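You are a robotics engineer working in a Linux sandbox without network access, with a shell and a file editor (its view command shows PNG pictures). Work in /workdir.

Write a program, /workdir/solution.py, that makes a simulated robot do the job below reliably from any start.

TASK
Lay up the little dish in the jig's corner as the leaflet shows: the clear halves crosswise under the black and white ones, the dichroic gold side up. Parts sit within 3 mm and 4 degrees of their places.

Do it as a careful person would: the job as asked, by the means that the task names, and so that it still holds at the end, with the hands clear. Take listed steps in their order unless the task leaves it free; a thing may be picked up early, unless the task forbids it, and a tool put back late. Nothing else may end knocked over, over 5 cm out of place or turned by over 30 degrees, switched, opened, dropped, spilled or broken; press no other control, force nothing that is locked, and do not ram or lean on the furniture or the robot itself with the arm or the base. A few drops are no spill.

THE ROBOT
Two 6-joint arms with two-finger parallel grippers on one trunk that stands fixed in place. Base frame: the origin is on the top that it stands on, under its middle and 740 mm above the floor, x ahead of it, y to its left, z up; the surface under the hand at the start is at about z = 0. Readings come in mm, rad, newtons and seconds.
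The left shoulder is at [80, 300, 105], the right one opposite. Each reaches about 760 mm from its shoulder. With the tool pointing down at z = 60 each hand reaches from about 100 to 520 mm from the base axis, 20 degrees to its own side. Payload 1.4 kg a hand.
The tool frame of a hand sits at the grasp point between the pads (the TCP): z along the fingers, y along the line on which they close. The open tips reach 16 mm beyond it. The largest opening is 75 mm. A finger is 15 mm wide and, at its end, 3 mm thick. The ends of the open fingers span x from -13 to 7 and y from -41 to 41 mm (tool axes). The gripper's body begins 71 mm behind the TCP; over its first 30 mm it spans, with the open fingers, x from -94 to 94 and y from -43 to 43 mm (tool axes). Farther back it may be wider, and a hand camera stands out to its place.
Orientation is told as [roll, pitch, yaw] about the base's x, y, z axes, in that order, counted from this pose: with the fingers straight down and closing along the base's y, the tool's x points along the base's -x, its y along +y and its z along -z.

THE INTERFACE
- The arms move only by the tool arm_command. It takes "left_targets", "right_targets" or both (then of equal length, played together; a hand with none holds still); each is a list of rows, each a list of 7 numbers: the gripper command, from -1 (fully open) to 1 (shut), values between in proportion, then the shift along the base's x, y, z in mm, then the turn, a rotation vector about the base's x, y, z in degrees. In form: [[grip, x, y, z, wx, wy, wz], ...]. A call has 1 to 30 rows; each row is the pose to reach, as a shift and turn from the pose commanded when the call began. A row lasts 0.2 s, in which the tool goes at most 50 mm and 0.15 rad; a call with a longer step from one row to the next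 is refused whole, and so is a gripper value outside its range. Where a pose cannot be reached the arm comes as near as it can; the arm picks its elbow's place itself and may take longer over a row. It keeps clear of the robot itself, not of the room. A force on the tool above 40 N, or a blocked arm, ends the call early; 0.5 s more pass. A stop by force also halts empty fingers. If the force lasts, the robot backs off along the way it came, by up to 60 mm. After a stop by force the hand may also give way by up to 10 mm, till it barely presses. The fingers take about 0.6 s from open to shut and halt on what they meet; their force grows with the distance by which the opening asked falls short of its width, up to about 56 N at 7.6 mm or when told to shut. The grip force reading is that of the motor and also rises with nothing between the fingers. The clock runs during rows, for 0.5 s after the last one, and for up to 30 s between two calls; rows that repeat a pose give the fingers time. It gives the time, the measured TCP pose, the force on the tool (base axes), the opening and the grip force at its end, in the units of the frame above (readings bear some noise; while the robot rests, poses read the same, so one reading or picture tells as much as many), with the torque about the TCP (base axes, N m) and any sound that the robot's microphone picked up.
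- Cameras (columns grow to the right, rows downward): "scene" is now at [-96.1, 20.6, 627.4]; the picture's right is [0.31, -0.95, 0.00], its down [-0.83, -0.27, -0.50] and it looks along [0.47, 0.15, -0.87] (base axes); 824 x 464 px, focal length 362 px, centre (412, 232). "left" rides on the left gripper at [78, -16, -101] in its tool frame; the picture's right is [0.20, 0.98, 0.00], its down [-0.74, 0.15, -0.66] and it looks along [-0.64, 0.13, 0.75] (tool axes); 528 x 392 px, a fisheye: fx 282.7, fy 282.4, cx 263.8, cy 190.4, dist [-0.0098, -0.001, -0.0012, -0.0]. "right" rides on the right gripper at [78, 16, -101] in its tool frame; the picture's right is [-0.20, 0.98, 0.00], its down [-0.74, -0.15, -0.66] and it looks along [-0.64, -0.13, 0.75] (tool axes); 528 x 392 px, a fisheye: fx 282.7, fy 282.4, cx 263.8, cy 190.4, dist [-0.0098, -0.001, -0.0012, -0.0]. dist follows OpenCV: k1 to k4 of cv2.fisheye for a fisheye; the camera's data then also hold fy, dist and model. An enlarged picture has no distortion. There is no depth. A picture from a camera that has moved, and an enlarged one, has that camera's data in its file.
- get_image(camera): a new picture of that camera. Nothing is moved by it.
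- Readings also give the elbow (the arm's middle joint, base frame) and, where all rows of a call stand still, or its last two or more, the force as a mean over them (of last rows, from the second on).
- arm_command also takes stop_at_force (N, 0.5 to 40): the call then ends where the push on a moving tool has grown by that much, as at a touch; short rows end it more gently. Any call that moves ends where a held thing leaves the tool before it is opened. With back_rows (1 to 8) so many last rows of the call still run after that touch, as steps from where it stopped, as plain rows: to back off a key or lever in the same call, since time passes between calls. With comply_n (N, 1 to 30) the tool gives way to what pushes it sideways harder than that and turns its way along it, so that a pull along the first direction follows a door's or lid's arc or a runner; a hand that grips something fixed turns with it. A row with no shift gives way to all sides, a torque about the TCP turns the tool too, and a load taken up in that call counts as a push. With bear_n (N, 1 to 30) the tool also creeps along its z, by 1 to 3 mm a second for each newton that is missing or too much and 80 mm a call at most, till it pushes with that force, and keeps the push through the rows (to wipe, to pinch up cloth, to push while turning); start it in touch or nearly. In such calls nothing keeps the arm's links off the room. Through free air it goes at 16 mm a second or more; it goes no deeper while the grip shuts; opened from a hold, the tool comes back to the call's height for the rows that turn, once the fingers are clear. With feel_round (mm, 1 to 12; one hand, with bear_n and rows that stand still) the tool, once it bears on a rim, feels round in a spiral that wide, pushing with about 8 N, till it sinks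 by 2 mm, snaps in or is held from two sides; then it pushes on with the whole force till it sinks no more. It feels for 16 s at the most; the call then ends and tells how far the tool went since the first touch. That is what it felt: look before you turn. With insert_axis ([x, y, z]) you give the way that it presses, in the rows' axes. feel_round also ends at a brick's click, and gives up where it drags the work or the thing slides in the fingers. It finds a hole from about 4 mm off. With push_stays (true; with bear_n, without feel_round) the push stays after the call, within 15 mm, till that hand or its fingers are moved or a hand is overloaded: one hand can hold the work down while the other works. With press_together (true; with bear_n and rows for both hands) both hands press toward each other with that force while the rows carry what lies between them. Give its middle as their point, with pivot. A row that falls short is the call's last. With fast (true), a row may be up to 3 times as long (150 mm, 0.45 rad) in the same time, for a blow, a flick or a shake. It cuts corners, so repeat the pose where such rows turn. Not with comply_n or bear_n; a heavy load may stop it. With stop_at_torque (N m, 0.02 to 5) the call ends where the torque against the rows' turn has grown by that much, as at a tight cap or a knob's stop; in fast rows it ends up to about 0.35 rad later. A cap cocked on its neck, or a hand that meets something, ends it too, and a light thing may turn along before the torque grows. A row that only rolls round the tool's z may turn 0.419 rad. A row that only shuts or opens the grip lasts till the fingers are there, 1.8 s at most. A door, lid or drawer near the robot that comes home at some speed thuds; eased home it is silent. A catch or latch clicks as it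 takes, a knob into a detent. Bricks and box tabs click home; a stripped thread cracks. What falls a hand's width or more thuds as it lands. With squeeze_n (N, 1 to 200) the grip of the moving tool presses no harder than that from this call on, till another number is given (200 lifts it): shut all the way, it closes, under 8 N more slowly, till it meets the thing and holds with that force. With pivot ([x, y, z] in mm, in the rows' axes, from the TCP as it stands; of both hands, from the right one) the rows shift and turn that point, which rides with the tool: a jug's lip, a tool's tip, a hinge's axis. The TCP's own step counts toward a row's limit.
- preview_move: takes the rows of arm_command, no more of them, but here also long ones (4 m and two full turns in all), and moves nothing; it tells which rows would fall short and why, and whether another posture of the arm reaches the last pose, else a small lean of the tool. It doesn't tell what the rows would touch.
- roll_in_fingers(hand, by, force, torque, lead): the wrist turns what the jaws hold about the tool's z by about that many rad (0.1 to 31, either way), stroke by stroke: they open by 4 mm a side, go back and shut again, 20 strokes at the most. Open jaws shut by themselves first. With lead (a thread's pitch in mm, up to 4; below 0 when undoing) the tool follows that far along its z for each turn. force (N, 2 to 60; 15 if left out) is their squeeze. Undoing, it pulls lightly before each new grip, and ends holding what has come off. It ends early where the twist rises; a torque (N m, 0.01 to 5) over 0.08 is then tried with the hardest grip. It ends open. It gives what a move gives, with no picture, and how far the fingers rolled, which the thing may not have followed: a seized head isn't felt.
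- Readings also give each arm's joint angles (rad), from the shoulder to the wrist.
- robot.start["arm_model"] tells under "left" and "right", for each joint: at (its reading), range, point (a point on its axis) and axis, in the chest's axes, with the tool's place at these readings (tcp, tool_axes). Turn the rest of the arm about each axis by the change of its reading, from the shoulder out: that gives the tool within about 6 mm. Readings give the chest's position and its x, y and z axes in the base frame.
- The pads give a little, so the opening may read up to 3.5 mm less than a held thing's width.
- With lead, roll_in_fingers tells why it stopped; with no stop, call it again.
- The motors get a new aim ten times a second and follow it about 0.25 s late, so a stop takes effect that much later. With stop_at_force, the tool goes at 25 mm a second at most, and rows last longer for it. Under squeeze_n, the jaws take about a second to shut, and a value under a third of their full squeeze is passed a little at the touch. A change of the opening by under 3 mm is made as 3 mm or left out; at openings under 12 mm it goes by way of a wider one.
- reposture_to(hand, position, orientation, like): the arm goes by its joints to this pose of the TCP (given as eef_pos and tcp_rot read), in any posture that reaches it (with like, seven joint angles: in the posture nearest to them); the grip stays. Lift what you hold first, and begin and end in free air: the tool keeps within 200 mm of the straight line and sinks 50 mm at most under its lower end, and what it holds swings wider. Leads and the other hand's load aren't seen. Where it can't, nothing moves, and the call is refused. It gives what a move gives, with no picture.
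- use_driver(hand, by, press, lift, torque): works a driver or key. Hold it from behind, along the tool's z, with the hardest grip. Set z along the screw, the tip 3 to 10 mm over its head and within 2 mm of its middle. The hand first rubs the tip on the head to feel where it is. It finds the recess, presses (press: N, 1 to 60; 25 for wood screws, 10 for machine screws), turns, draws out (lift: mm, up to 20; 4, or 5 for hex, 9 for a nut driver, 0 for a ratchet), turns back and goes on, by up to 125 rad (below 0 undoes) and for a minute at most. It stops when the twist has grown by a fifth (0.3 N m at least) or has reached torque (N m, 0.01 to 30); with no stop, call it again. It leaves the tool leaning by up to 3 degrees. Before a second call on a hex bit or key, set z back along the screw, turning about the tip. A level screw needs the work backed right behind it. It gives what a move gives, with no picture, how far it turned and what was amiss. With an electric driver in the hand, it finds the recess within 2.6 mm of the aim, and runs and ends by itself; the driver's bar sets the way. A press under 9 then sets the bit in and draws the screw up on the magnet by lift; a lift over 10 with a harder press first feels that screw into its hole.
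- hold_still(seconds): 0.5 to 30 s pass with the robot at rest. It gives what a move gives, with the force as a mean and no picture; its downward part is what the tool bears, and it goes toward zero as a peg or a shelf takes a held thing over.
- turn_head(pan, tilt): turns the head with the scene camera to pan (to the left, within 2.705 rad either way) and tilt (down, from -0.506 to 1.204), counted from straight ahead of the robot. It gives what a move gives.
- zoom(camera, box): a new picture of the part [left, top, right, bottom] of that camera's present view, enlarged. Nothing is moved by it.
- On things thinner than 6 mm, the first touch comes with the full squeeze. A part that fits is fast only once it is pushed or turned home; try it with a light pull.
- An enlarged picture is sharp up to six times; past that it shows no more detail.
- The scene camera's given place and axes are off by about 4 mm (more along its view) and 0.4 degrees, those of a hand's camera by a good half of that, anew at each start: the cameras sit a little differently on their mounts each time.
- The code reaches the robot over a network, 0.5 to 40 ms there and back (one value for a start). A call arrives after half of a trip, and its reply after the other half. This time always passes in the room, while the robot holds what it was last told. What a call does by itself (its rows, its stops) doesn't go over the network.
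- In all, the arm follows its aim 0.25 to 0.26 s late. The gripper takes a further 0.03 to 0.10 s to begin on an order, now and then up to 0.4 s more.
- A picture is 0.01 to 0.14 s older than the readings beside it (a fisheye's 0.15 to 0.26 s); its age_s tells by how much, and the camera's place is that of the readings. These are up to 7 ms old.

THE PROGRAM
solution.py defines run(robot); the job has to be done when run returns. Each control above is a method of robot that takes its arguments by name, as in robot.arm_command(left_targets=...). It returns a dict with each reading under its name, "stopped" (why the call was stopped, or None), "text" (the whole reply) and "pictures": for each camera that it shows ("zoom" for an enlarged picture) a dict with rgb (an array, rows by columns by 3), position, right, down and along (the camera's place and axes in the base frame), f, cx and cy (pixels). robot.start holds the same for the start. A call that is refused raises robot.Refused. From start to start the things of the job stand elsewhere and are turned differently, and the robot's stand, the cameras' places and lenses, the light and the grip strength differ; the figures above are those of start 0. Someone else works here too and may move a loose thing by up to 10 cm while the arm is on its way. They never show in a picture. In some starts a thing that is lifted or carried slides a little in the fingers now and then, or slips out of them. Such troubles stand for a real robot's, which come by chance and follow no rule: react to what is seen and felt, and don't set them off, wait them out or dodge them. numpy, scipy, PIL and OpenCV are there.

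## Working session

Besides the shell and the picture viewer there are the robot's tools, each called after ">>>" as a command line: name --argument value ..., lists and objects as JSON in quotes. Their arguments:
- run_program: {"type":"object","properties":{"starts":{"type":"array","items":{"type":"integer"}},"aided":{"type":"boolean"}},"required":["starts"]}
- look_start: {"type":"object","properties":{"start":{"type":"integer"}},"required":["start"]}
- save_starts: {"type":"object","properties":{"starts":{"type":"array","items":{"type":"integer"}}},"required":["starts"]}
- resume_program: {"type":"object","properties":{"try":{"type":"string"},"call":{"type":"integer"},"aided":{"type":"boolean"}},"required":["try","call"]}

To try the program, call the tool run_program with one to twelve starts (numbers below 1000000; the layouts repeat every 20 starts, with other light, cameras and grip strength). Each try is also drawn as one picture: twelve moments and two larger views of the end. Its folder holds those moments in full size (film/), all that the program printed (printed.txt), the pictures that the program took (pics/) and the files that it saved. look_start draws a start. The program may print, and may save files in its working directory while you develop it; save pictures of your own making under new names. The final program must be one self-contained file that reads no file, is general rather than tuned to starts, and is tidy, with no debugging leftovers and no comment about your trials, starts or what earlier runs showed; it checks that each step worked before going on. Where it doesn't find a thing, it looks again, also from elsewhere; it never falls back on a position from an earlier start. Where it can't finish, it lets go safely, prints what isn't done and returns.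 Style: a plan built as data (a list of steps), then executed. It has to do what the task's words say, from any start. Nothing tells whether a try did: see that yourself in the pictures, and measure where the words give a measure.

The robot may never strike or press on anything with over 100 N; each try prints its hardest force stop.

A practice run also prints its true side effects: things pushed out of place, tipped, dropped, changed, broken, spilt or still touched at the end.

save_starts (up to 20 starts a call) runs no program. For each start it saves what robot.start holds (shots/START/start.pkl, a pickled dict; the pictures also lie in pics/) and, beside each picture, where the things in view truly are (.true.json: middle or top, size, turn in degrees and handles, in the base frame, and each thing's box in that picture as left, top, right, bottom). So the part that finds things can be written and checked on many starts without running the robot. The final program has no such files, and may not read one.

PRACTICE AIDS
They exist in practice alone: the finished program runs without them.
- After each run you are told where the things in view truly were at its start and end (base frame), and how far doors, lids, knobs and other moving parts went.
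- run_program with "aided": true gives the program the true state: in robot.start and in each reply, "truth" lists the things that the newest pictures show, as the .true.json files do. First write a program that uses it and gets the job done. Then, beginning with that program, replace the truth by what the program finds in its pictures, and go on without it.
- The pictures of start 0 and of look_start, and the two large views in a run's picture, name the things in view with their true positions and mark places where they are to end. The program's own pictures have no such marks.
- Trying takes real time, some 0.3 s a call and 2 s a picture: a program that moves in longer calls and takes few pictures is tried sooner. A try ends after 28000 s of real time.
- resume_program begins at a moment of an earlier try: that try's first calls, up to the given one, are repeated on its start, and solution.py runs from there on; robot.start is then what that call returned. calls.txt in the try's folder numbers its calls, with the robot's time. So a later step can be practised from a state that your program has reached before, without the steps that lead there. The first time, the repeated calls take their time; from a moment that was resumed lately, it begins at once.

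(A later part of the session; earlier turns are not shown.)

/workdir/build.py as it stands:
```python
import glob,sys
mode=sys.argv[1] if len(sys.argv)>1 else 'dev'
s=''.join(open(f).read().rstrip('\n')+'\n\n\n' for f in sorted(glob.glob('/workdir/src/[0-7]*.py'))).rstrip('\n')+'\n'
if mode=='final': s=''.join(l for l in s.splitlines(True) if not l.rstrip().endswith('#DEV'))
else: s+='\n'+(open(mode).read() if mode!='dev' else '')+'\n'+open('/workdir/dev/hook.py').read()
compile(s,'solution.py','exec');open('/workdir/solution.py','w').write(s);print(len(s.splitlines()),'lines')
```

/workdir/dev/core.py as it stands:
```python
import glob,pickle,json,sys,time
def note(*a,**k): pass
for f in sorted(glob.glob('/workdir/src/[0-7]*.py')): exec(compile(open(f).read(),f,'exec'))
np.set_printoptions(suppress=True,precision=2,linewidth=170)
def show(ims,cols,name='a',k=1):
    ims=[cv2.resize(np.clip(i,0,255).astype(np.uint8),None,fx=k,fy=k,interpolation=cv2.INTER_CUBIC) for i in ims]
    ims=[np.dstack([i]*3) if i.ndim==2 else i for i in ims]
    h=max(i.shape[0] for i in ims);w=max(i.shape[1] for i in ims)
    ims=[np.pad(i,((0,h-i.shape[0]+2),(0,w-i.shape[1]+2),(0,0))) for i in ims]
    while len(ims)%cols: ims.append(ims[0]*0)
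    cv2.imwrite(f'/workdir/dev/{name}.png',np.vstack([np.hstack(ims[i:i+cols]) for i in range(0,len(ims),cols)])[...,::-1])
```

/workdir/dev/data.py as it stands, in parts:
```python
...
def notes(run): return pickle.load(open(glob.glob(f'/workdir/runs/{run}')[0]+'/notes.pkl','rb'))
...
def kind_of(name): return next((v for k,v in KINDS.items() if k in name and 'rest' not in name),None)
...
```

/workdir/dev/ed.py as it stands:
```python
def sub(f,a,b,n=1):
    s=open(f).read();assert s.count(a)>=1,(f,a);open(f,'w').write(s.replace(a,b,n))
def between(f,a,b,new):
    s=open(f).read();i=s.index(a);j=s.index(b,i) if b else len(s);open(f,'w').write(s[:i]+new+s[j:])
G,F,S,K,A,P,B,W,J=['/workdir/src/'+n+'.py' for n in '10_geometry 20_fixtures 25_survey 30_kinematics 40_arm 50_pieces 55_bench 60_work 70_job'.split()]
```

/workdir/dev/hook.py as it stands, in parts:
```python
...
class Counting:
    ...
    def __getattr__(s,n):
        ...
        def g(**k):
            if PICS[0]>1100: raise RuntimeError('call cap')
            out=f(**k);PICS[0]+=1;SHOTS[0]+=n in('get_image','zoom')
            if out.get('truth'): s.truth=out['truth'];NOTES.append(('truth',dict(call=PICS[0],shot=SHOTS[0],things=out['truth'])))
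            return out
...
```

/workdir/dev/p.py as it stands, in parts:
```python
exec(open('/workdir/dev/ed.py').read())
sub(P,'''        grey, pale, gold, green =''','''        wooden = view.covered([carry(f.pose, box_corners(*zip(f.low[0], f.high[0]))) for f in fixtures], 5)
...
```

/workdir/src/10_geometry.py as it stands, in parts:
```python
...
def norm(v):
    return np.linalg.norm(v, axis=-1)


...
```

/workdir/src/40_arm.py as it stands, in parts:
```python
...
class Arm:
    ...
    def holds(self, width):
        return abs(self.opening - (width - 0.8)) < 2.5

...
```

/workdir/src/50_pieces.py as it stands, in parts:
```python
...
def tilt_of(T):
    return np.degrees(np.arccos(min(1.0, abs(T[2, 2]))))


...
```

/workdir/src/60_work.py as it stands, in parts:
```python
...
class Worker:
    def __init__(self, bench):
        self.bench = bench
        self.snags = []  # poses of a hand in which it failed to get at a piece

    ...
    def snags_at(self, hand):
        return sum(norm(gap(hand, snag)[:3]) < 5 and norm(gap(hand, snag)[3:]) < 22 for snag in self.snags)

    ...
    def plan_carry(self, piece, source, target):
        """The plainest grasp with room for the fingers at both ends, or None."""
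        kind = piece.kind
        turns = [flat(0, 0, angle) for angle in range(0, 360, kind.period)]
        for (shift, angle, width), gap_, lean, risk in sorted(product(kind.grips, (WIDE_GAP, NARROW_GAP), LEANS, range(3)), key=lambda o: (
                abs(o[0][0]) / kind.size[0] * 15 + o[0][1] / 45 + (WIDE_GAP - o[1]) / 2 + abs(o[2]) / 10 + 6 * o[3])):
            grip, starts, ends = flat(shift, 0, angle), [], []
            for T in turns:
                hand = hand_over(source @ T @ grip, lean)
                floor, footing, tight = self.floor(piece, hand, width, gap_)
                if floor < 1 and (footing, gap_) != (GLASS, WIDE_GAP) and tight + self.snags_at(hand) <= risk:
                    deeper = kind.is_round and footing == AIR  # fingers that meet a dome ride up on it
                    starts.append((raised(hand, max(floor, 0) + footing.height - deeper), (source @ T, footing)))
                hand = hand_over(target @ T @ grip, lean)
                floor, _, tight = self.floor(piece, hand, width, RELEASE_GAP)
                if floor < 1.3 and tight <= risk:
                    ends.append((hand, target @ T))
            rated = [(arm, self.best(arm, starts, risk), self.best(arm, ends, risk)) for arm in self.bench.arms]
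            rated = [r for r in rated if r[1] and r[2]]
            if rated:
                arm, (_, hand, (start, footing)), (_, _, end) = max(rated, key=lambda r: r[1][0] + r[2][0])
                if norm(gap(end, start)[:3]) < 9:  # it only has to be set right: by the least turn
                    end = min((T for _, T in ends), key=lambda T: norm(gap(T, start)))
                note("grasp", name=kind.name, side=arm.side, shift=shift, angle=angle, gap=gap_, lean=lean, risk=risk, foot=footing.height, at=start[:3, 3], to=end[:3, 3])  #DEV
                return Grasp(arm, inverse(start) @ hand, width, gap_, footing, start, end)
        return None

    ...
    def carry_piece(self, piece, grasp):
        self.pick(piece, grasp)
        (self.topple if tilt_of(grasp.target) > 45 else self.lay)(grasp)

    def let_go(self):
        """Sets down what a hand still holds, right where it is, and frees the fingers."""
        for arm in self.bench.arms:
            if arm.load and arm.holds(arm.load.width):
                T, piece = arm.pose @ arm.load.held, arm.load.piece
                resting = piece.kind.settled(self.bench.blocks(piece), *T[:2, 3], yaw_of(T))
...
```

```bash
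cd /workdir && cat dev/res.py; cat > dev/t66.py <<'E'
exec(open('/workdir/dev/data.py').read())
Y0={**dict.fromkeys((0,3,10,11),200),17:150,19:150,4:100,**dict.fromkeys((1,6,8,9,14,18),50),**dict.fromkeys((2,5,12,15),0),**dict.fromkeys((7,13,16),-200)}
TG={'bro':[(376,25)],'sli':[(302,25)],'obl':[(349,25)],'squ':[(322,25)],'peb':[(365,-25),(315,-25)]}
rows=[]
for run in sorted(os.path.basename(p) for b in sys.argv[1:] for p in glob.glob(f'/workdir/runs/{b}_*')):
    N=notes(run);st=[k for t,k in N if t=='state'][-1]['errors']
    if len(st)<10: continue
    lay=int(run.split('start')[1])%20;off=np.array([-50*(lay in(6,14)),Y0[lay]]);tr=[k for t,k in N if t=='truth'][-1]['things']
    for i,(n,a,b,yaw) in enumerate(st[4:]):
        tg=np.array(TG[n][-1 if i==5 else 0])+off
        x=min(tr,key=lambda x:norm(x['centre'][:2]-tg)+99*(kind_of(x['name']) is None or kind_of(x['name']).name[:3]!=n))
        rows.append((i,*(x['centre'][:2]-tg),-b-.4,-a-.4,lay))
R=np.array(rows);print(len(R),x)
for i in range(6):
    r=R[R[:,0]==i];print(i,'truth mean',r[:,1:3].mean(0),'sd',r[:,1:3].std(0),'max',norm(r[:,1:3]).max().round(1),'| meas-truth',(r[:,3:5]-r[:,1:3]).mean(0),(r[:,3:5]-r[:,1:3]).std(0))
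print(np.percentile(norm(R[:,1:3]),[50,90,97,100]),np.percentile(norm(R[:,3:5]-R[:,1:3]),[50,90,97,100]))
for y in (200,50,0,-200):
    r=R[[Y0[int(l)]==y for l in R[:,5]]];print(y,len(r),r[:,1:3].mean(0),(r[:,3:5]-r[:,1:3]).mean(0))
E
python3 dev/t66.py 024 026 027; python3 - <<'E'
import pickle,glob,numpy as np
S=[]
for f in glob.glob('/workdir/runs/027_*/notes.pkl'):
    S+=[(np.linalg.norm(k['step'][:3]),k['share']) for t,k in pickle.load(open(f,'rb')) if t=='look' and k['count']>50]
S=np.array(S);print(len(S),[(S[:,0]>v).sum() for v in(5,10,15,20,25)],np.percentile(S[:,1],[0,1,5,50]))
E
```

```text
"""summary of a batch: python3 dev/res.py 012"""
import glob,sys,pickle,os,numpy as np
from collections import Counter
for d in sorted(glob.glob(f'/workdir/runs/{sys.argv[1]}_*')):
    if not os.path.exists(d+'/notes.pkl'): print(d,'no notes',os.listdir(d));continue
    N=pickle.load(open(d+'/notes.pkl','rb'));c=Counter(t for t,k in N)
    print(os.path.basename(d),'calls',N[-1][1]['call'],'pics',N[-1][1]['shot'],'grips',c['gripped'],'pushes',c['pushed'],'|',*[f"{k['call']}:{k['why']};" for t,k in N if t=='TROUBLE'])
192 {'name': 'turquoise frit pebble', 'centre': [314.0, 25.0, 22.0], 'size': [16.0, 16.0, 9.0], 'yaw': 164.0, 'tilt': 0, 'foot_top_z': [18.0, 27.0]}
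0 truth mean [0.06 0.38] sd [0.66 0.78] max 2.0 | meas-truth [-0.38 -0.31] [0.38 0.31]
1 truth mean [0.09 0.25] sd [0.63 0.79] max 2.0 | meas-truth [-0.66 -0.37] [0.31 0.33]
2 truth mean [0.06 0.5 ] sd [0.66 0.94] max 2.2 | meas-truth [-0.56 -0.43] [0.33 0.31]
3 truth mean [0.47 0.31] sd [0.71 0.68] max 2.2 | meas-truth [-0.65 -0.39] [0.34 0.29]
4 truth mean [0.31 0.03] sd [0.77 0.73] max 2.2 | meas-truth [ 0.02 -0.55] [0.3 0.3]
5 truth mean [-0.09  0.  ] sd [0.68 0.66] max 1.4 | meas-truth [-0.21 -0.46] [0.32 0.32]
[1.   1.41 2.06 2.24] [0.73 1.1  1.29 1.49]
200 42 [0.29 0.02] [-0.51 -0.47]
50 60 [0.17 0.48] [-0.36 -0.38]
0 36 [0.17 0.39] [-0.38 -0.36]
-200 24 [-0.21 -0.33] [-0.31 -0.45]
1406 [np.int64(49), np.int64(5), np.int64(0), np.int64(0), np.int64(0)] [0.43046358 0.52414301 0.6072784  0.82970843]
```

```bash
cd /workdir && cat > /tmp/e.py <<'E'
exec(open('/workdir/dev/ed.py').read())
sub(W,'''        (self.topple if tilt_of(grasp.target) > 45 else self.lay)(grasp)
''','''        try:
            (self.topple if tilt_of(grasp.target) > 45 else self.lay)(grasp)
        except Trouble:
            if grasp.arm.holds(grasp.width):  # a slip says nothing against the way it was tried
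                self.snags.append(grasp.target @ grasp.hand)
            raise
''')
sub(W,"if floor < 1.3 and tight <= risk:","if floor < 1.3 and tight + self.snags_at(hand) <= risk:")
sub(W,"# poses of a hand in which it failed to get at a piece","# poses of a hand in which something went wrong")
E
python3 /tmp/e.py; python3 build.py; python3 dev/res.py 027 | cut -c1-250
```

```text
1949 lines
027_start210 calls 707 pics 241 grips 18 pushes 8 | 54:the clear half slipped out of the fingers; 200:the clear half slipped out of the fingers; 525:a move was refused: row 1 steps farther than a row can; nothing moved; 559:a move was refused: row 1 
027_start241 calls 417 pics 128 grips 10 pushes 8 |
027_start302 calls 444 pics 147 grips 11 pushes 8 | 340:the square slipped out of the fingers;
027_start304 calls 511 pics 166 grips 13 pushes 8 | 108:the clear half slipped out of the fingers; 303:the broad bar slipped out of the fingers;
027_start305 calls 449 pics 146 grips 11 pushes 9 | 112:the clear half slipped out of the fingers; 165:the black half slipped out of the fingers;
027_start306 calls 453 pics 150 grips 11 pushes 8 | 48:the clear half slipped out of the fingers;
027_start308 calls 501 pics 151 grips 12 pushes 8 |
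027_start309 calls 527 pics 167 grips 13 pushes 10 |
027_start311 calls 618 pics 217 grips 15 pushes 8 | 48:the clear half slipped out of the fingers; 130:the clear half slipped out of the fingers; 169:the clear half slipped out of the fingers;
027_start314 calls 437 pics 137 grips 10 pushes 8 |
027_start317 calls 445 pics 147 grips 11 pushes 8 | 199:the white half slipped out of the fingers;
027_start318 calls 462 pics 144 grips 10 pushes 8 |
```

>>> run_program --starts '[320,323,327,330,331,333,336,339,350,343,332,335]' --aided true

```text
start 320: the program ran to its end; ended at 757 s after 513 calls; force stops 0; side effects: none; picture: runs/028_start320/film.png
truly, at the start (base frame, mm): clear glass half middle [341.0, 563.0, 21.0], turned -87.0 degrees; clear glass half middle [345.0, 473.0, 21.0], turned -87.0 degrees; black glass half middle [349.0, 383.0, 21.0], turned -87.0 degrees; white glass half middle [175.0, 15.0, 21.0], turned -62.0 degrees; broad dichroic bar middle [240.0, -43.0, 21.0], turned -62.0 degrees; slim dichroic bar middle [187.0, -71.0, 21.0], turned -62.0 degrees; dichroic oblong middle [273.0, -105.0, 21.0], turned -62.0 degrees; little dichroic square middle [220.0, -133.0, 21.0], turned -62.0 degrees; turquoise frit pebble middle [299.0, -155.0, 23.0], turned -62.0 degrees; turquoise frit pebble middle [246.0, -183.0, 23.0], turned -62.0 degrees; ribbed sheet rest middle [345.0, 473.0, 10.0], turned -87.0 degrees; sealed aqua frit jar middle [630.0, -220.0, 48.0], turned -102.0 degrees; lay-up leaflet middle [626.0, 140.0, 133.0], turned -79.0 degrees; sealed ivory frit jar middle [660.0, -320.0, 48.0], turned -82.0 degrees; ribbed offcut rest middle [222.0, -73.0, 10.0], turned -62.0 degrees
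truly, at the end (base frame, mm): clear glass half middle [315.0, 200.0, 14.0], turned 180.0 degrees; clear glass half middle [365.0, 200.0, 14.0], turned 180.0 degrees; black glass half middle [340.0, 225.0, 17.0], turned -90.0 degrees; white glass half middle [340.0, 175.0, 17.0], turned 90.0 degrees; broad dichroic bar middle [376.0, 225.0, 20.0], turned -90.0 degrees; slim dichroic bar middle [302.0, 223.0, 20.0], turned -89.0 degrees; dichroic oblong middle [349.0, 224.0, 20.0], turned -90.0 degrees; little dichroic square middle [323.0, 226.0, 20.0], turned -180.0 degrees; turquoise frit pebble middle [364.0, 175.0, 22.0], turned -152.0 degrees; turquoise frit pebble middle [315.0, 176.0, 22.0], turned 118.0 degrees; ribbed sheet rest middle [345.0, 473.0, 10.0], turned -87.0 degrees; ribbed offcut rest middle [222.0, -73.0, 10.0], turned -62.0 degrees; sealed aqua frit jar middle [630.0, -220.0, 48.0], turned -102.0 degrees; sealed ivory frit jar middle [660.0, -320.0, 48.0], turned -82.0 degrees; lay-up leaflet middle [626.0, 140.0, 133.0], turned -79.0 degrees
The dish is laid up.

start 323: the program ran to its end; ended at 634 s after 424 calls; force stops 0; side effects: none; picture: runs/028_start323/film.png
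truly, at the start (base frame, mm): clear glass half middle [299.0, 592.0, 21.0], turned -78.0 degrees; clear glass half middle [318.0, 505.0, 21.0], turned -78.0 degrees; black glass half middle [338.0, 417.0, 21.0], turned -78.0 degrees; white glass half middle [176.0, 61.0, 21.0], turned -64.0 degrees; broad dichroic bar middle [239.0, 0.0, 21.0], turned -64.0 degrees; slim dichroic bar middle [185.0, -26.0, 21.0], turned -64.0 degrees; dichroic oblong middle [269.0, -63.0, 21.0], turned -64.0 degrees; little dichroic square middle [215.0, -89.0, 21.0], turned -64.0 degrees; turquoise frit pebble middle [293.0, -114.0, 23.0], turned -64.0 degrees; turquoise frit pebble middle [239.0, -140.0, 23.0], turned -64.0 degrees; lay-up leaflet middle [590.0, 283.0, 133.0], turned -80.0 degrees; ribbed sheet rest middle [318.0, 505.0, 10.0], turned -78.0 degrees; sealed aqua frit jar middle [630.0, -220.0, 48.0], turned -102.0 degrees; sealed ivory frit jar middle [660.0, -320.0, 48.0], turned -82.0 degrees; ribbed offcut rest middle [220.0, -29.0, 10.0], turned -64.0 degrees
truly, at the end (base frame, mm): clear glass half middle [315.0, 200.0, 14.0], turned 180.0 degrees; clear glass half middle [365.0, 200.0, 14.0], turned 0.0 degrees; black glass half middle [340.0, 225.0, 17.0], turned -90.0 degrees; white glass half middle [340.0, 175.0, 17.0], turned 90.0 degrees; broad dichroic bar middle [376.0, 225.0, 20.0], turned -90.0 degrees; slim dichroic bar middle [302.0, 224.0, 20.0], turned -90.0 degrees; dichroic oblong middle [350.0, 225.0, 20.0], turned -91.0 degrees; little dichroic square middle [323.0, 226.0, 20.0], turned 180.0 degrees; turquoise frit pebble middle [365.0, 173.0, 22.0], turned -155.0 degrees; turquoise frit pebble middle [315.0, 174.0, 22.0], turned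 -34.0 degrees; ribbed sheet rest middle [318.0, 505.0, 10.0], turned -78.0 degrees; lay-up leaflet middle [590.0, 283.0, 133.0], turned -80.0 degrees; ribbed offcut rest middle [220.0, -29.0, 10.0], turned -64.0 degrees; sealed aqua frit jar middle [630.0, -220.0, 48.0], turned -102.0 degrees; sealed ivory frit jar middle [660.0, -320.0, 48.0], turned -82.0 degrees
The dish is laid up.

start 327: the program ran to its end; ended at 670 s after 469 calls; force stops 0; side effects: none; picture: runs/028_start327/film.png
truly, at the start (base frame, mm): clear glass half middle [227.0, 8.0, 21.0], turned -118.0 degrees; clear glass half middle [186.0, -72.0, 21.0], turned -118.0 degrees; black glass half middle [144.0, -151.0, 21.0], turned -118.0 degrees; white glass half middle [324.0, -437.0, 21.0], turned -109.0 degrees; broad dichroic bar middle [326.0, -525.0, 21.0], turned -109.0 degrees; slim dichroic bar middle [269.0, -505.0, 21.0], turned -109.0 degrees; dichroic oblong middle [303.0, -591.0, 21.0], turned -109.0 degrees; little dichroic square middle [246.0, -571.0, 21.0], turned -109.0 degrees; turquoise frit pebble middle [285.0, -644.0, 23.0], turned -109.0 degrees; turquoise frit pebble middle [228.0, -624.0, 23.0], turned -109.0 degrees; ribbed offcut rest middle [291.0, -532.0, 10.0], turned -109.0 degrees; ribbed sheet rest middle [186.0, -72.0, 10.0], turned -118.0 degrees
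truly, at the end (base frame, mm): clear glass half middle [315.0, -200.0, 14.0], turned 0.0 degrees; clear glass half middle [365.0, -200.0, 14.0], turned 0.0 degrees; black glass half middle [340.0, -175.0, 17.0], turned 90.0 degrees; white glass half middle [340.0, -225.0, 17.0], turned -90.0 degrees; broad dichroic bar middle [375.0, -176.0, 20.0], turned -90.0 degrees; slim dichroic bar middle [302.0, -175.0, 20.0], turned -90.0 degrees; dichroic oblong middle [349.0, -177.0, 20.0], turned -90.0 degrees; little dichroic square middle [322.0, -175.0, 20.0], turned -180.0 degrees; turquoise frit pebble middle [315.0, -225.0, 22.0], turned -107.0 degrees; turquoise frit pebble middle [365.0, -225.0, 22.0], turned -19.0 degrees; ribbed offcut rest middle [291.0, -532.0, 10.0], turned -109.0 degrees; ribbed sheet rest middle [186.0, -72.0, 10.0], turned -118.0 degrees; lay-up leaflet middle [594.0, -148.0, 133.0], turned -100.0 degrees
Starting over with this step: the clear half slipped out of the fingers.
The dish is laid up.

start 330: the program ran to its end; ended at 738 s after 518 calls; force stops 0; side effects: none; picture: runs/028_start330/film.png
truly, at the start (base frame, mm): clear glass half middle [380.0, 537.0, 21.0], turned -93.0 degrees; clear glass half middle [375.0, 447.0, 21.0], turned -93.0 degrees; black glass half middle [371.0, 357.0, 21.0], turned -93.0 degrees; white glass half middle [230.0, 1.0, 21.0], turned -115.0 degrees; broad dichroic bar middle [223.0, -86.0, 21.0], turned -115.0 degrees; slim dichroic bar middle [169.0, -61.0, 21.0], turned -115.0 degrees; dichroic oblong middle [194.0, -150.0, 21.0], turned -115.0 degrees; little dichroic square middle [139.0, -125.0, 21.0], turned -115.0 degrees; turquoise frit pebble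 middle [170.0, -201.0, 23.0], turned -115.0 degrees; turquoise frit pebble middle [116.0, -176.0, 23.0], turned -115.0 degrees; ribbed sheet rest middle [375.0, 447.0, 10.0], turned -93.0 degrees; lay-up leaflet middle [587.0, 210.0, 133.0], turned -87.0 degrees; sealed aqua frit jar middle [630.0, -220.0, 48.0], turned -102.0 degrees; sealed ivory frit jar middle [660.0, -320.0, 48.0], turned -82.0 degrees; ribbed offcut rest middle [188.0, -90.0, 10.0], turned -115.0 degrees
truly, at the end (base frame, mm): clear glass half middle [315.0, 200.0, 14.0], turned 180.0 degrees; clear glass half middle [365.0, 200.0, 14.0], turned 0.0 degrees; black glass half middle [340.0, 225.0, 17.0], turned -90.0 degrees; white glass half middle [340.0, 175.0, 17.0], turned -90.0 degrees; broad dichroic bar middle [376.0, 225.0, 20.0], turned -90.0 degrees; slim dichroic bar middle [302.0, 225.0, 20.0], turned -90.0 degrees; dichroic oblong middle [349.0, 225.0, 20.0], turned -91.0 degrees; little dichroic square middle [322.0, 225.0, 20.0], turned 180.0 degrees; turquoise frit pebble middle [366.0, 174.0, 22.0], turned 7.0 degrees; turquoise frit pebble middle [315.0, 175.0, 22.0], turned -85.0 degrees; ribbed sheet rest middle [375.0, 447.0, 10.0], turned -93.0 degrees; ribbed offcut rest middle [188.0, -90.0, 10.0], turned -115.0 degrees; lay-up leaflet middle [587.0, 210.0, 133.0], turned -87.0 degrees; sealed aqua frit jar middle [630.0, -220.0, 48.0], turned -102.0 degrees; sealed ivory frit jar middle [660.0, -320.0, 48.0], turned -82.0 degrees
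The dish is laid up.

start 331: the program ran to its end; ended at 674 s after 469 calls; force stops 0; side effects: none; picture: runs/028_start331/film.png
truly, at the start (base frame, mm): clear glass half middle [243.0, 546.0, 21.0], turned -93.0 degrees; clear glass half middle [239.0, 456.0, 21.0], turned -93.0 degrees; black glass half middle [235.0, 366.0, 21.0], turned -93.0 degrees; white glass half middle [280.0, 21.0, 21.0], turned -92.0 degrees; broad dichroic bar middle [307.0, -62.0, 21.0], turned -92.0 degrees; slim dichroic bar middle [247.0, -60.0, 21.0], turned -92.0 degrees; dichroic oblong middle [305.0, -132.0, 21.0], turned -92.0 degrees; little dichroic square middle [245.0, -130.0, 21.0], turned -92.0 degrees; turquoise frit pebble middle [303.0, -188.0, 23.0], turned -92.0 degrees; turquoise frit pebble middle [243.0, -186.0, 23.0], turned -92.0 degrees; lay-up leaflet middle [598.0, 165.0, 133.0], turned -88.0 degrees; ribbed sheet rest middle [239.0, 456.0, 10.0], turned -93.0 degrees; sealed aqua frit jar middle [630.0, -220.0, 48.0], turned -102.0 degrees; sealed ivory frit jar middle [660.0, -320.0, 48.0], turned -82.0 degrees; ribbed offcut rest middle [277.0, -79.0, 10.0], turned -92.0 degrees
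truly, at the end (base frame, mm): clear glass half middle [315.0, 200.0, 14.0], turned -180.0 degrees; clear glass half middle [365.0, 200.0, 14.0], turned 0.0 degrees; black glass half middle [340.0, 225.0, 17.0], turned -90.0 degrees; white glass half middle [340.0, 175.0, 17.0], turned -90.0 degrees; broad dichroic bar middle [376.0, 225.0, 20.0], turned -90.0 degrees; slim dichroic bar middle [302.0, 225.0, 20.0], turned -90.0 degrees; dichroic oblong middle [349.0, 225.0, 20.0], turned -90.0 degrees; little dichroic square middle [323.0, 225.0, 20.0], turned 0.0 degrees; turquoise frit pebble middle [365.0, 175.0, 22.0], turned -63.0 degrees; turquoise frit pebble middle [315.0, 175.0, 22.0], turned 146.0 degrees; ribbed sheet rest middle [239.0, 456.0, 10.0], turned -93.0 degrees; ribbed offcut rest middle [277.0, -79.0, 10.0], turned -92.0 degrees; lay-up leaflet middle [598.0, 165.0, 133.0], turned -88.0 degrees; sealed aqua frit jar middle [630.0, -220.0, 48.0], turned -102.0 degrees; sealed ivory frit jar middle [660.0, -320.0, 48.0], turned -82.0 degrees
The dish is laid up.

start 333: the program ran to its end; ended at 579 s after 415 calls; force stops 0; side effects: none; picture: runs/028_start333/film.png
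truly, at the start (base frame, mm): clear glass half middle [223.0, 87.0, 21.0], turned -103.0 degrees; clear glass half middle [202.0, 0.0, 21.0], turned -103.0 degrees; black glass half middle [181.0, -88.0, 21.0], turned -103.0 degrees; white glass half middle [303.0, -376.0, 21.0], turned -80.0 degrees; broad dichroic bar middle [347.0, -452.0, 21.0], turned -80.0 degrees; slim dichroic bar middle [288.0, -462.0, 21.0], turned -80.0 degrees; dichroic oblong middle [359.0, -521.0, 21.0], turned -80.0 degrees; little dichroic square middle [300.0, -531.0, 21.0], turned -80.0 degrees; turquoise frit pebble middle [369.0, -576.0, 23.0], turned -80.0 degrees; turquoise frit pebble middle [310.0, -586.0, 23.0], turned -80.0 degrees; ribbed offcut rest middle [320.0, -475.0, 10.0], turned -80.0 degrees; ribbed sheet rest middle [202.0, 0.0, 10.0], turned -103.0 degrees; sealed aqua frit jar middle [630.0, -620.0, 48.0], turned -102.0 degrees
truly, at the end (base frame, mm): clear glass half middle [315.0, -200.0, 14.0], turned 0.0 degrees; clear glass half middle [365.0, -200.0, 14.0], turned 180.0 degrees; black glass half middle [340.0, -175.0, 17.0], turned 90.0 degrees; white glass half middle [340.0, -227.0, 17.0], turned -90.0 degrees; broad dichroic bar middle [375.0, -175.0, 20.0], turned -90.0 degrees; slim dichroic bar middle [302.0, -174.0, 20.0], turned -90.0 degrees; dichroic oblong middle [350.0, -175.0, 20.0], turned -90.0 degrees; little dichroic square middle [322.0, -175.0, 20.0], turned -90.0 degrees; turquoise frit pebble middle [365.0, -226.0, 22.0], turned -19.0 degrees; turquoise frit pebble middle [314.0, -226.0, 22.0], turned -73.0 degrees; ribbed offcut rest middle [320.0, -475.0, 10.0], turned -80.0 degrees; lay-up leaflet middle [573.0, -312.0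, 133.0], turned -100.0 degrees; ribbed sheet rest middle [202.0, 0.0, 10.0], turned -103.0 degrees
The dish is laid up.

start 336: the program ran to its end; ended at 630 s after 446 calls; force stops 0; side effects: none; picture: runs/028_start336/film.png
truly, at the start (base frame, mm): clear glass half middle [206.0, 100.0, 21.0], turned -103.0 degrees; clear glass half middle [186.0, 12.0, 21.0], turned -103.0 degrees; black glass half middle [166.0, -76.0, 21.0], turned -103.0 degrees; white glass half middle [284.0, -408.0, 21.0], turned -81.0 degrees; broad dichroic bar middle [327.0, -484.0, 21.0], turned -81.0 degrees; slim dichroic bar middle [268.0, -494.0, 21.0], turned -81.0 degrees; dichroic oblong middle [339.0, -553.0, 21.0], turned -81.0 degrees; little dichroic square middle [279.0, -563.0, 21.0], turned -81.0 degrees; turquoise frit pebble middle [348.0, -608.0, 23.0], turned -81.0 degrees; turquoise frit pebble middle [288.0, -618.0, 23.0], turned -81.0 degrees; ribbed offcut rest middle [301.0, -507.0, 10.0], turned -81.0 degrees; ribbed sheet rest middle [186.0, 12.0, 10.0], turned -103.0 degrees; sealed aqua frit jar middle [630.0, -620.0, 48.0], turned -102.0 degrees
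truly, at the end (base frame, mm): clear glass half middle [315.0, -200.0, 14.0], turned 0.0 degrees; clear glass half middle [365.0, -200.0, 14.0], turned 0.0 degrees; black glass half middle [339.0, -175.0, 17.0], turned 90.0 degrees; white glass half middle [340.0, -225.0, 17.0], turned -90.0 degrees; broad dichroic bar middle [375.0, -176.0, 20.0], turned -90.0 degrees; slim dichroic bar middle [303.0, -174.0, 20.0], turned -90.0 degrees; dichroic oblong middle [349.0, -177.0, 20.0], turned -90.0 degrees; little dichroic square middle [322.0, -174.0, 20.0], turned 180.0 degrees; turquoise frit pebble middle [365.0, -226.0, 22.0], turned -18.0 degrees; turquoise frit pebble middle [313.0, -225.0, 22.0], turned -110.0 degrees; ribbed offcut rest middle [300.0, -507.0, 10.0], turned -81.0 degrees; lay-up leaflet middle [548.0, -334.0, 133.0], turned -106.0 degrees; ribbed sheet rest middle [186.0, 12.0, 10.0], turned -103.0 degrees
The dish is laid up.

start 339: the program ran to its end; ended at 743 s after 513 calls; force stops 0; side effects: none; picture: runs/028_start339/film.png
truly, at the start (base frame, mm): clear glass half middle [309.0, 497.0, 21.0], turned -108.0 degrees; clear glass half middle [281.0, 411.0, 21.0], turned -108.0 degrees; black glass half middle [252.0, 326.0, 21.0], turned -108.0 degrees; white glass half middle [176.0, -10.0, 21.0], turned -78.0 degrees; broad dichroic bar middle [222.0, -84.0, 21.0], turned -78.0 degrees; slim dichroic bar middle [164.0, -97.0, 21.0], turned -78.0 degrees; dichroic oblong middle [237.0, -153.0, 21.0], turned -78.0 degrees; little dichroic square middle [178.0, -165.0, 21.0], turned -78.0 degrees; turquoise frit pebble middle [249.0, -208.0, 23.0], turned -78.0 degrees; turquoise frit pebble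 middle [190.0, -220.0, 23.0], turned -78.0 degrees; ribbed sheet rest middle [281.0, 411.0, 10.0], turned -108.0 degrees; sealed aqua frit jar middle [630.0, -270.0, 48.0], turned -102.0 degrees; lay-up leaflet middle [558.0, 99.0, 133.0], turned -86.0 degrees; sealed ivory frit jar middle [660.0, -370.0, 48.0], turned -82.0 degrees; ribbed offcut rest middle [197.0, -108.0, 10.0], turned -78.0 degrees
truly, at the end (base frame, mm): clear glass half middle [315.0, 150.0, 14.0], turned -180.0 degrees; clear glass half middle [365.0, 150.0, 14.0], turned -180.0 degrees; black glass half middle [340.0, 175.0, 17.0], turned -90.0 degrees; white glass half middle [340.0, 125.0, 17.0], turned 90.0 degrees; broad dichroic bar middle [377.0, 175.0, 20.0], turned -90.0 degrees; slim dichroic bar middle [303.0, 174.0, 20.0], turned -90.0 degrees; dichroic oblong middle [349.0, 175.0, 20.0], turned -90.0 degrees; little dichroic square middle [322.0, 174.0, 20.0], turned -90.0 degrees; turquoise frit pebble middle [365.0, 126.0, 22.0], turned 103.0 degrees; turquoise frit pebble middle [315.0, 126.0, 22.0], turned 132.0 degrees; ribbed sheet rest middle [281.0, 411.0, 10.0], turned -108.0 degrees; ribbed offcut rest middle [196.0, -108.0, 10.0], turned -78.0 degrees; lay-up leaflet middle [558.0, 99.0, 133.0], turned -86.0 degrees; sealed aqua frit jar middle [630.0, -270.0, 48.0], turned -102.0 degrees; sealed ivory frit jar middle [660.0, -370.0, 48.0], turned -82.0 degrees
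Starting over with this step: the white half slipped out of the fingers.
Starting over with this step: the white half slipped out of the fingers.
The dish is laid up.

start 350: the program ran to its end; ended at 658 s after 470 calls; force stops 0; side effects: none; picture: runs/028_start350/film.png
truly, at the start (base frame, mm): clear glass half middle [380.0, 537.0, 21.0], turned -93.0 degrees; clear glass half middle [375.0, 447.0, 21.0], turned -93.0 degrees; black glass half middle [371.0, 357.0, 21.0], turned -93.0 degrees; white glass half middle [230.0, 1.0, 21.0], turned -115.0 degrees; broad dichroic bar middle [223.0, -86.0, 21.0], turned -115.0 degrees; slim dichroic bar middle [169.0, -61.0, 21.0], turned -115.0 degrees; dichroic oblong middle [194.0, -150.0, 21.0], turned -115.0 degrees; little dichroic square middle [139.0, -125.0, 21.0], turned -115.0 degrees; turquoise frit pebble middle [170.0, -201.0, 23.0], turned -115.0 degrees; turquoise frit pebble middle [116.0, -176.0, 23.0], turned -115.0 degrees; ribbed sheet rest middle [375.0, 447.0, 10.0], turned -93.0 degrees; lay-up leaflet middle [587.0, 210.0, 133.0], turned -87.0 degrees; sealed aqua frit jar middle [630.0, -220.0, 48.0], turned -102.0 degrees; sealed ivory frit jar middle [660.0, -320.0, 48.0], turned -82.0 degrees; ribbed offcut rest middle [188.0, -90.0, 10.0], turned -115.0 degrees
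truly, at the end (base frame, mm): clear glass half middle [315.0, 200.0, 14.0], turned -180.0 degrees; clear glass half middle [365.0, 200.0, 14.0], turned 0.0 degrees; black glass half middle [340.0, 225.0, 17.0], turned -90.0 degrees; white glass half middle [340.0, 175.0, 17.0], turned -90.0 degrees; broad dichroic bar middle [376.0, 226.0, 20.0], turned -90.0 degrees; slim dichroic bar middle [303.0, 225.0, 20.0], turned -90.0 degrees; dichroic oblong middle [350.0, 225.0, 20.0], turned -90.0 degrees; little dichroic square middle [323.0, 226.0, 20.0], turned -180.0 degrees; turquoise frit pebble middle [365.0, 173.0, 22.0], turned 36.0 degrees; turquoise frit pebble middle [316.0, 175.0, 22.0], turned -84.0 degrees; ribbed sheet rest middle [375.0, 447.0, 10.0], turned -93.0 degrees; ribbed offcut rest middle [188.0, -90.0, 10.0], turned -115.0 degrees; lay-up leaflet middle [587.0, 210.0, 133.0], turned -87.0 degrees; sealed aqua frit jar middle [630.0, -220.0, 48.0], turned -102.0 degrees; sealed ivory frit jar middle [660.0, -320.0, 48.0], turned -82.0 degrees
The dish is laid up.

start 343: the program ran to its end; ended at 702 s after 488 calls; force stops 0; side effects: none; picture: runs/028_start343/film.png
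truly, at the start (base frame, mm): clear glass half middle [299.0, 592.0, 21.0], turned -78.0 degrees; clear glass half middle [318.0, 505.0, 21.0], turned -78.0 degrees; black glass half middle [338.0, 417.0, 21.0], turned -78.0 degrees; white glass half middle [176.0, 61.0, 21.0], turned -64.0 degrees; broad dichroic bar middle [239.0, 0.0, 21.0], turned -64.0 degrees; slim dichroic bar middle [185.0, -26.0, 21.0], turned -64.0 degrees; dichroic oblong middle [269.0, -63.0, 21.0], turned -64.0 degrees; little dichroic square middle [215.0, -89.0, 21.0], turned -64.0 degrees; turquoise frit pebble middle [293.0, -114.0, 23.0], turned -64.0 degrees; turquoise frit pebble middle [239.0, -140.0, 23.0], turned -64.0 degrees; lay-up leaflet middle [590.0, 283.0, 133.0], turned -80.0 degrees; ribbed sheet rest middle [318.0, 505.0, 10.0], turned -78.0 degrees; sealed aqua frit jar middle [630.0, -220.0, 48.0], turned -102.0 degrees; sealed ivory frit jar middle [660.0, -320.0, 48.0], turned -82.0 degrees; ribbed offcut rest middle [220.0, -29.0, 10.0], turned -64.0 degrees
truly, at the end (base frame, mm): clear glass half middle [315.0, 200.0, 14.0], turned 180.0 degrees; clear glass half middle [365.0, 200.0, 14.0], turned -180.0 degrees; black glass half middle [340.0, 225.0, 17.0], turned -90.0 degrees; white glass half middle [340.0, 175.0, 17.0], turned 90.0 degrees; broad dichroic bar middle [377.0, 226.0, 20.0], turned -90.0 degrees; slim dichroic bar middle [302.0, 225.0, 20.0], turned -90.0 degrees; dichroic oblong middle [350.0, 227.0, 20.0], turned -90.0 degrees; little dichroic square middle [322.0, 226.0, 20.0], turned 180.0 degrees; turquoise frit pebble middle [365.0, 175.0, 22.0], turned -34.0 degrees; turquoise frit pebble middle [314.0, 174.0, 22.0], turned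 -36.0 degrees; ribbed sheet rest middle [318.0, 505.0, 10.0], turned -78.0 degrees; lay-up leaflet middle [590.0, 283.0, 133.0], turned -80.0 degrees; ribbed offcut rest middle [219.0, -29.0, 10.0], turned -64.0 degrees; sealed aqua frit jar middle [630.0, -220.0, 48.0], turned -102.0 degrees; sealed ivory frit jar middle [660.0, -320.0, 48.0], turned -82.0 degrees
The dish is laid up.

start 332: the program ran to its end; ended at 593 s after 419 calls; force stops 0; side effects: none; picture: runs/028_start332/film.png
truly, at the start (base frame, mm): clear glass half middle [274.0, 355.0, 21.0], turned -108.0 degrees; clear glass half middle [246.0, 270.0, 21.0], turned -108.0 degrees; black glass half middle [218.0, 184.0, 21.0], turned -108.0 degrees; white glass half middle [322.0, -216.0, 21.0], turned -94.0 degrees; broad dichroic bar middle [347.0, -299.0, 21.0], turned -94.0 degrees; slim dichroic bar middle [287.0, -295.0, 21.0], turned -94.0 degrees; dichroic oblong middle [342.0, -369.0, 21.0], turned -94.0 degrees; little dichroic square middle [282.0, -365.0, 21.0], turned -94.0 degrees; turquoise frit pebble middle [339.0, -425.0, 23.0], turned -94.0 degrees; turquoise frit pebble middle [279.0, -421.0, 23.0], turned -94.0 degrees; ribbed offcut rest middle [316.0, -315.0, 10.0], turned -94.0 degrees; ribbed sheet rest middle [246.0, 270.0, 10.0], turned -108.0 degrees; sealed aqua frit jar middle [630.0, -420.0, 48.0], turned -102.0 degrees; lay-up leaflet middle [557.0, -12.0, 133.0], turned -80.0 degrees; sealed ivory frit jar middle [660.0, -520.0, 48.0], turned -82.0 degrees
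truly, at the end (base frame, mm): clear glass half middle [315.0, 0.0, 14.0], turned -180.0 degrees; clear glass half middle [365.0, 0.0, 14.0], turned 180.0 degrees; black glass half middle [340.0, 25.0, 17.0], turned -90.0 degrees; white glass half middle [340.0, -25.0, 17.0], turned -90.0 degrees; broad dichroic bar middle [376.0, 26.0, 20.0], turned 90.0 degrees; slim dichroic bar middle [302.0, 26.0, 20.0], turned 90.0 degrees; dichroic oblong middle [349.0, 26.0, 20.0], turned -90.0 degrees; little dichroic square middle [322.0, 25.0, 20.0], turned 180.0 degrees; turquoise frit pebble middle [365.0, -25.0, 22.0], turned -33.0 degrees; turquoise frit pebble middle [314.0, -25.0, 22.0], turned -124.0 degrees; ribbed offcut rest middle [316.0, -315.0, 10.0], turned -94.0 degrees; ribbed sheet rest middle [246.0, 270.0, 10.0], turned -108.0 degrees; sealed aqua frit jar middle [630.0, -420.0, 48.0], turned -102.0 degrees
The dish is laid up.

start 335: the program ran to its end; ended at 613 s after 435 calls; force stops 0; side effects: none; picture: runs/028_start335/film.png
truly, at the start (base frame, mm): clear glass half middle [299.0, 339.0, 21.0], turned -117.0 degrees; clear glass half middle [258.0, 259.0, 21.0], turned -117.0 degrees; black glass half middle [218.0, 179.0, 21.0], turned -117.0 degrees; white glass half middle [234.0, -157.0, 21.0], turned -99.0 degrees; broad dichroic bar middle [250.0, -243.0, 21.0], turned -99.0 degrees; slim dichroic bar middle [191.0, -234.0, 21.0], turned -99.0 degrees; dichroic oblong middle [239.0, -312.0, 21.0], turned -99.0 degrees; little dichroic square middle [180.0, -303.0, 21.0], turned -99.0 degrees; turquoise frit pebble middle [231.0, -368.0, 23.0], turned -99.0 degrees; ribbed sheet rest middle [258.0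, 259.0, 10.0], turned -117.0 degrees; ribbed offcut rest middle [218.0, -256.0, 10.0], turned -99.0 degrees; sealed aqua frit jar middle [630.0, -420.0, 48.0], turned -102.0 degrees; lay-up leaflet middle [545.0, -4.0, 133.0], turned -85.0 degrees; sealed ivory frit jar middle [660.0, -520.0, 48.0], turned -82.0 degrees
truly, at the end (base frame, mm): clear glass half middle [315.0, 0.0, 14.0], turned 180.0 degrees; clear glass half middle [365.0, 0.0, 14.0], turned 180.0 degrees; black glass half middle [340.0, 25.0, 17.0], turned -90.0 degrees; white glass half middle [340.0, -25.0, 17.0], turned -90.0 degrees; broad dichroic bar middle [375.0, 25.0, 20.0], turned -90.0 degrees; slim dichroic bar middle [302.0, 26.0, 20.0], turned -90.0 degrees; dichroic oblong middle [350.0, 27.0, 20.0], turned -90.0 degrees; little dichroic square middle [321.0, 24.0, 20.0], turned -4.0 degrees; turquoise frit pebble middle [366.0, -25.0, 22.0], turned -39.0 degrees; turquoise frit pebble middle [314.0, -25.0, 22.0], turned 21.0 degrees; ribbed sheet rest middle [258.0, 259.0, 10.0], turned -117.0 degrees; ribbed offcut rest middle [218.0, -256.0, 10.0], turned -99.0 degrees; sealed aqua frit jar middle [630.0, -420.0, 48.0], turned -102.0 degrees; sealed ivory frit jar middle [660.0, -520.0, 48.0], turned -82.0 degrees
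The dish is laid up.
```

```bash
cd /workdir && cat dev/x6.py; cat build.py; python3 dev/res.py 028 | cut -c1-200; cp -r src src_bak_028
```

```text
# practice only: lets go of pieces in mid-carry to exercise the recovery
CHANCE={True:.3,False:.55};RNG=[None];DONE=set()
_cmd=Arm._command
def _drop(self,rows,first_grip=None,**o):
    if RNG[0] is None: RNG[0]=np.random.default_rng(int(abs(self.robot.start['left_eef_pos'][0]*1000+self.robot.start['pictures']['scene']['position'][0]*777))+SEED)
    rows=np.array(rows,float)
    if self.load and id(self.load.piece) not in DONE and norm(rows[-1,:2])>100 and len(rows)>7:
        DONE.add(id(self.load.piece))
        if RNG[0].random()<CHANCE[self.load.piece.kind.is_half]:
            k=int(RNG[0].integers(2,len(rows)-2));op=float(np.clip(1-(self.load.width+14)/37.5,-1,1))
            rr=[[self.grip if i<k else op,*map(float,r)] for i,r in enumerate(rows[:k+3])]
            note('INJECT',name=self.load.piece.kind.name,row=k,of=len(rows))
            self.robot.arm_command(**{self.side+'_targets':rr});rows=np.zeros((4,6))
    return _cmd(self,rows,first_grip,**o)
Arm._command=_drop
SEED=0
_ex=Job.execute
def _execute(self):
    _ex(self)
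    for _ in range(3):
        bad=next(iter(self.undone()),None)
        if bad is None or bad.kind.is_half: return
        note('GIVEUP',name=bad.kind.name);print('GAVE UP',bad.kind.name);self.plan.remove(bad)
        self.bench.take_stock=self.bench.survey;_ex(self)
Job.execute=_execute
import glob,sys
mode=sys.argv[1] if len(sys.argv)>1 else 'dev'
s=''.join(open(f).read().rstrip('\n')+'\n\n\n' for f in sorted(glob.glob('/workdir/src/[0-7]*.py'))).rstrip('\n')+'\n'
if mode=='final': s=''.join(l for l in s.splitlines(True) if not l.rstrip().endswith('#DEV'))
else: s+='\n'+(open(mode).read() if mode!='dev' else '')+'\n'+open('/workdir/dev/hook.py').read()
compile(s,'solution.py','exec');open('/workdir/solution.py','w').write(s);print(len(s.splitlines()),'lines')
028_start320 calls 513 pics 150 grips 11 pushes 10 |
028_start323 calls 424 pics 135 grips 10 pushes 8 |
028_start327 calls 469 pics 147 grips 12 pushes 10 | 96:the clear half slipped out of the fingers;
028_start330 calls 518 pics 155 grips 11 pushes 10 |
028_start331 calls 469 pics 145 grips 10 pushes 8 |
028_start332 calls 419 pics 134 grips 10 pushes 8 |
028_start333 calls 415 pics 134 grips 11 pushes 8 |
028_start335 calls 435 pics 142 grips 10 pushes 8 |
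028_start336 calls 446 pics 147 grips 10 pushes 10 |
028_start339 calls 513 pics 167 grips 14 pushes 8 | 222:the white half slipped out of the fingers; 247:the white half slipped out of the fingers;
028_start343 calls 488 pics 156 grips 11 pushes 10 |
028_start350 calls 470 pics 150 grips 11 pushes 8 |
```

```bash
cd /workdir && sed -i 's/^CHANCE={True:.3,False:.55}/CHANCE={True:.35,False:.35}/; s/^SEED=0/SEED=3/' dev/x6.py && sed -i 's/PICS\[0\]>1100/PICS[0]>1900/' dev/hook.py && python3 build.py dev/x6.py
```

```text
1974 lines
```

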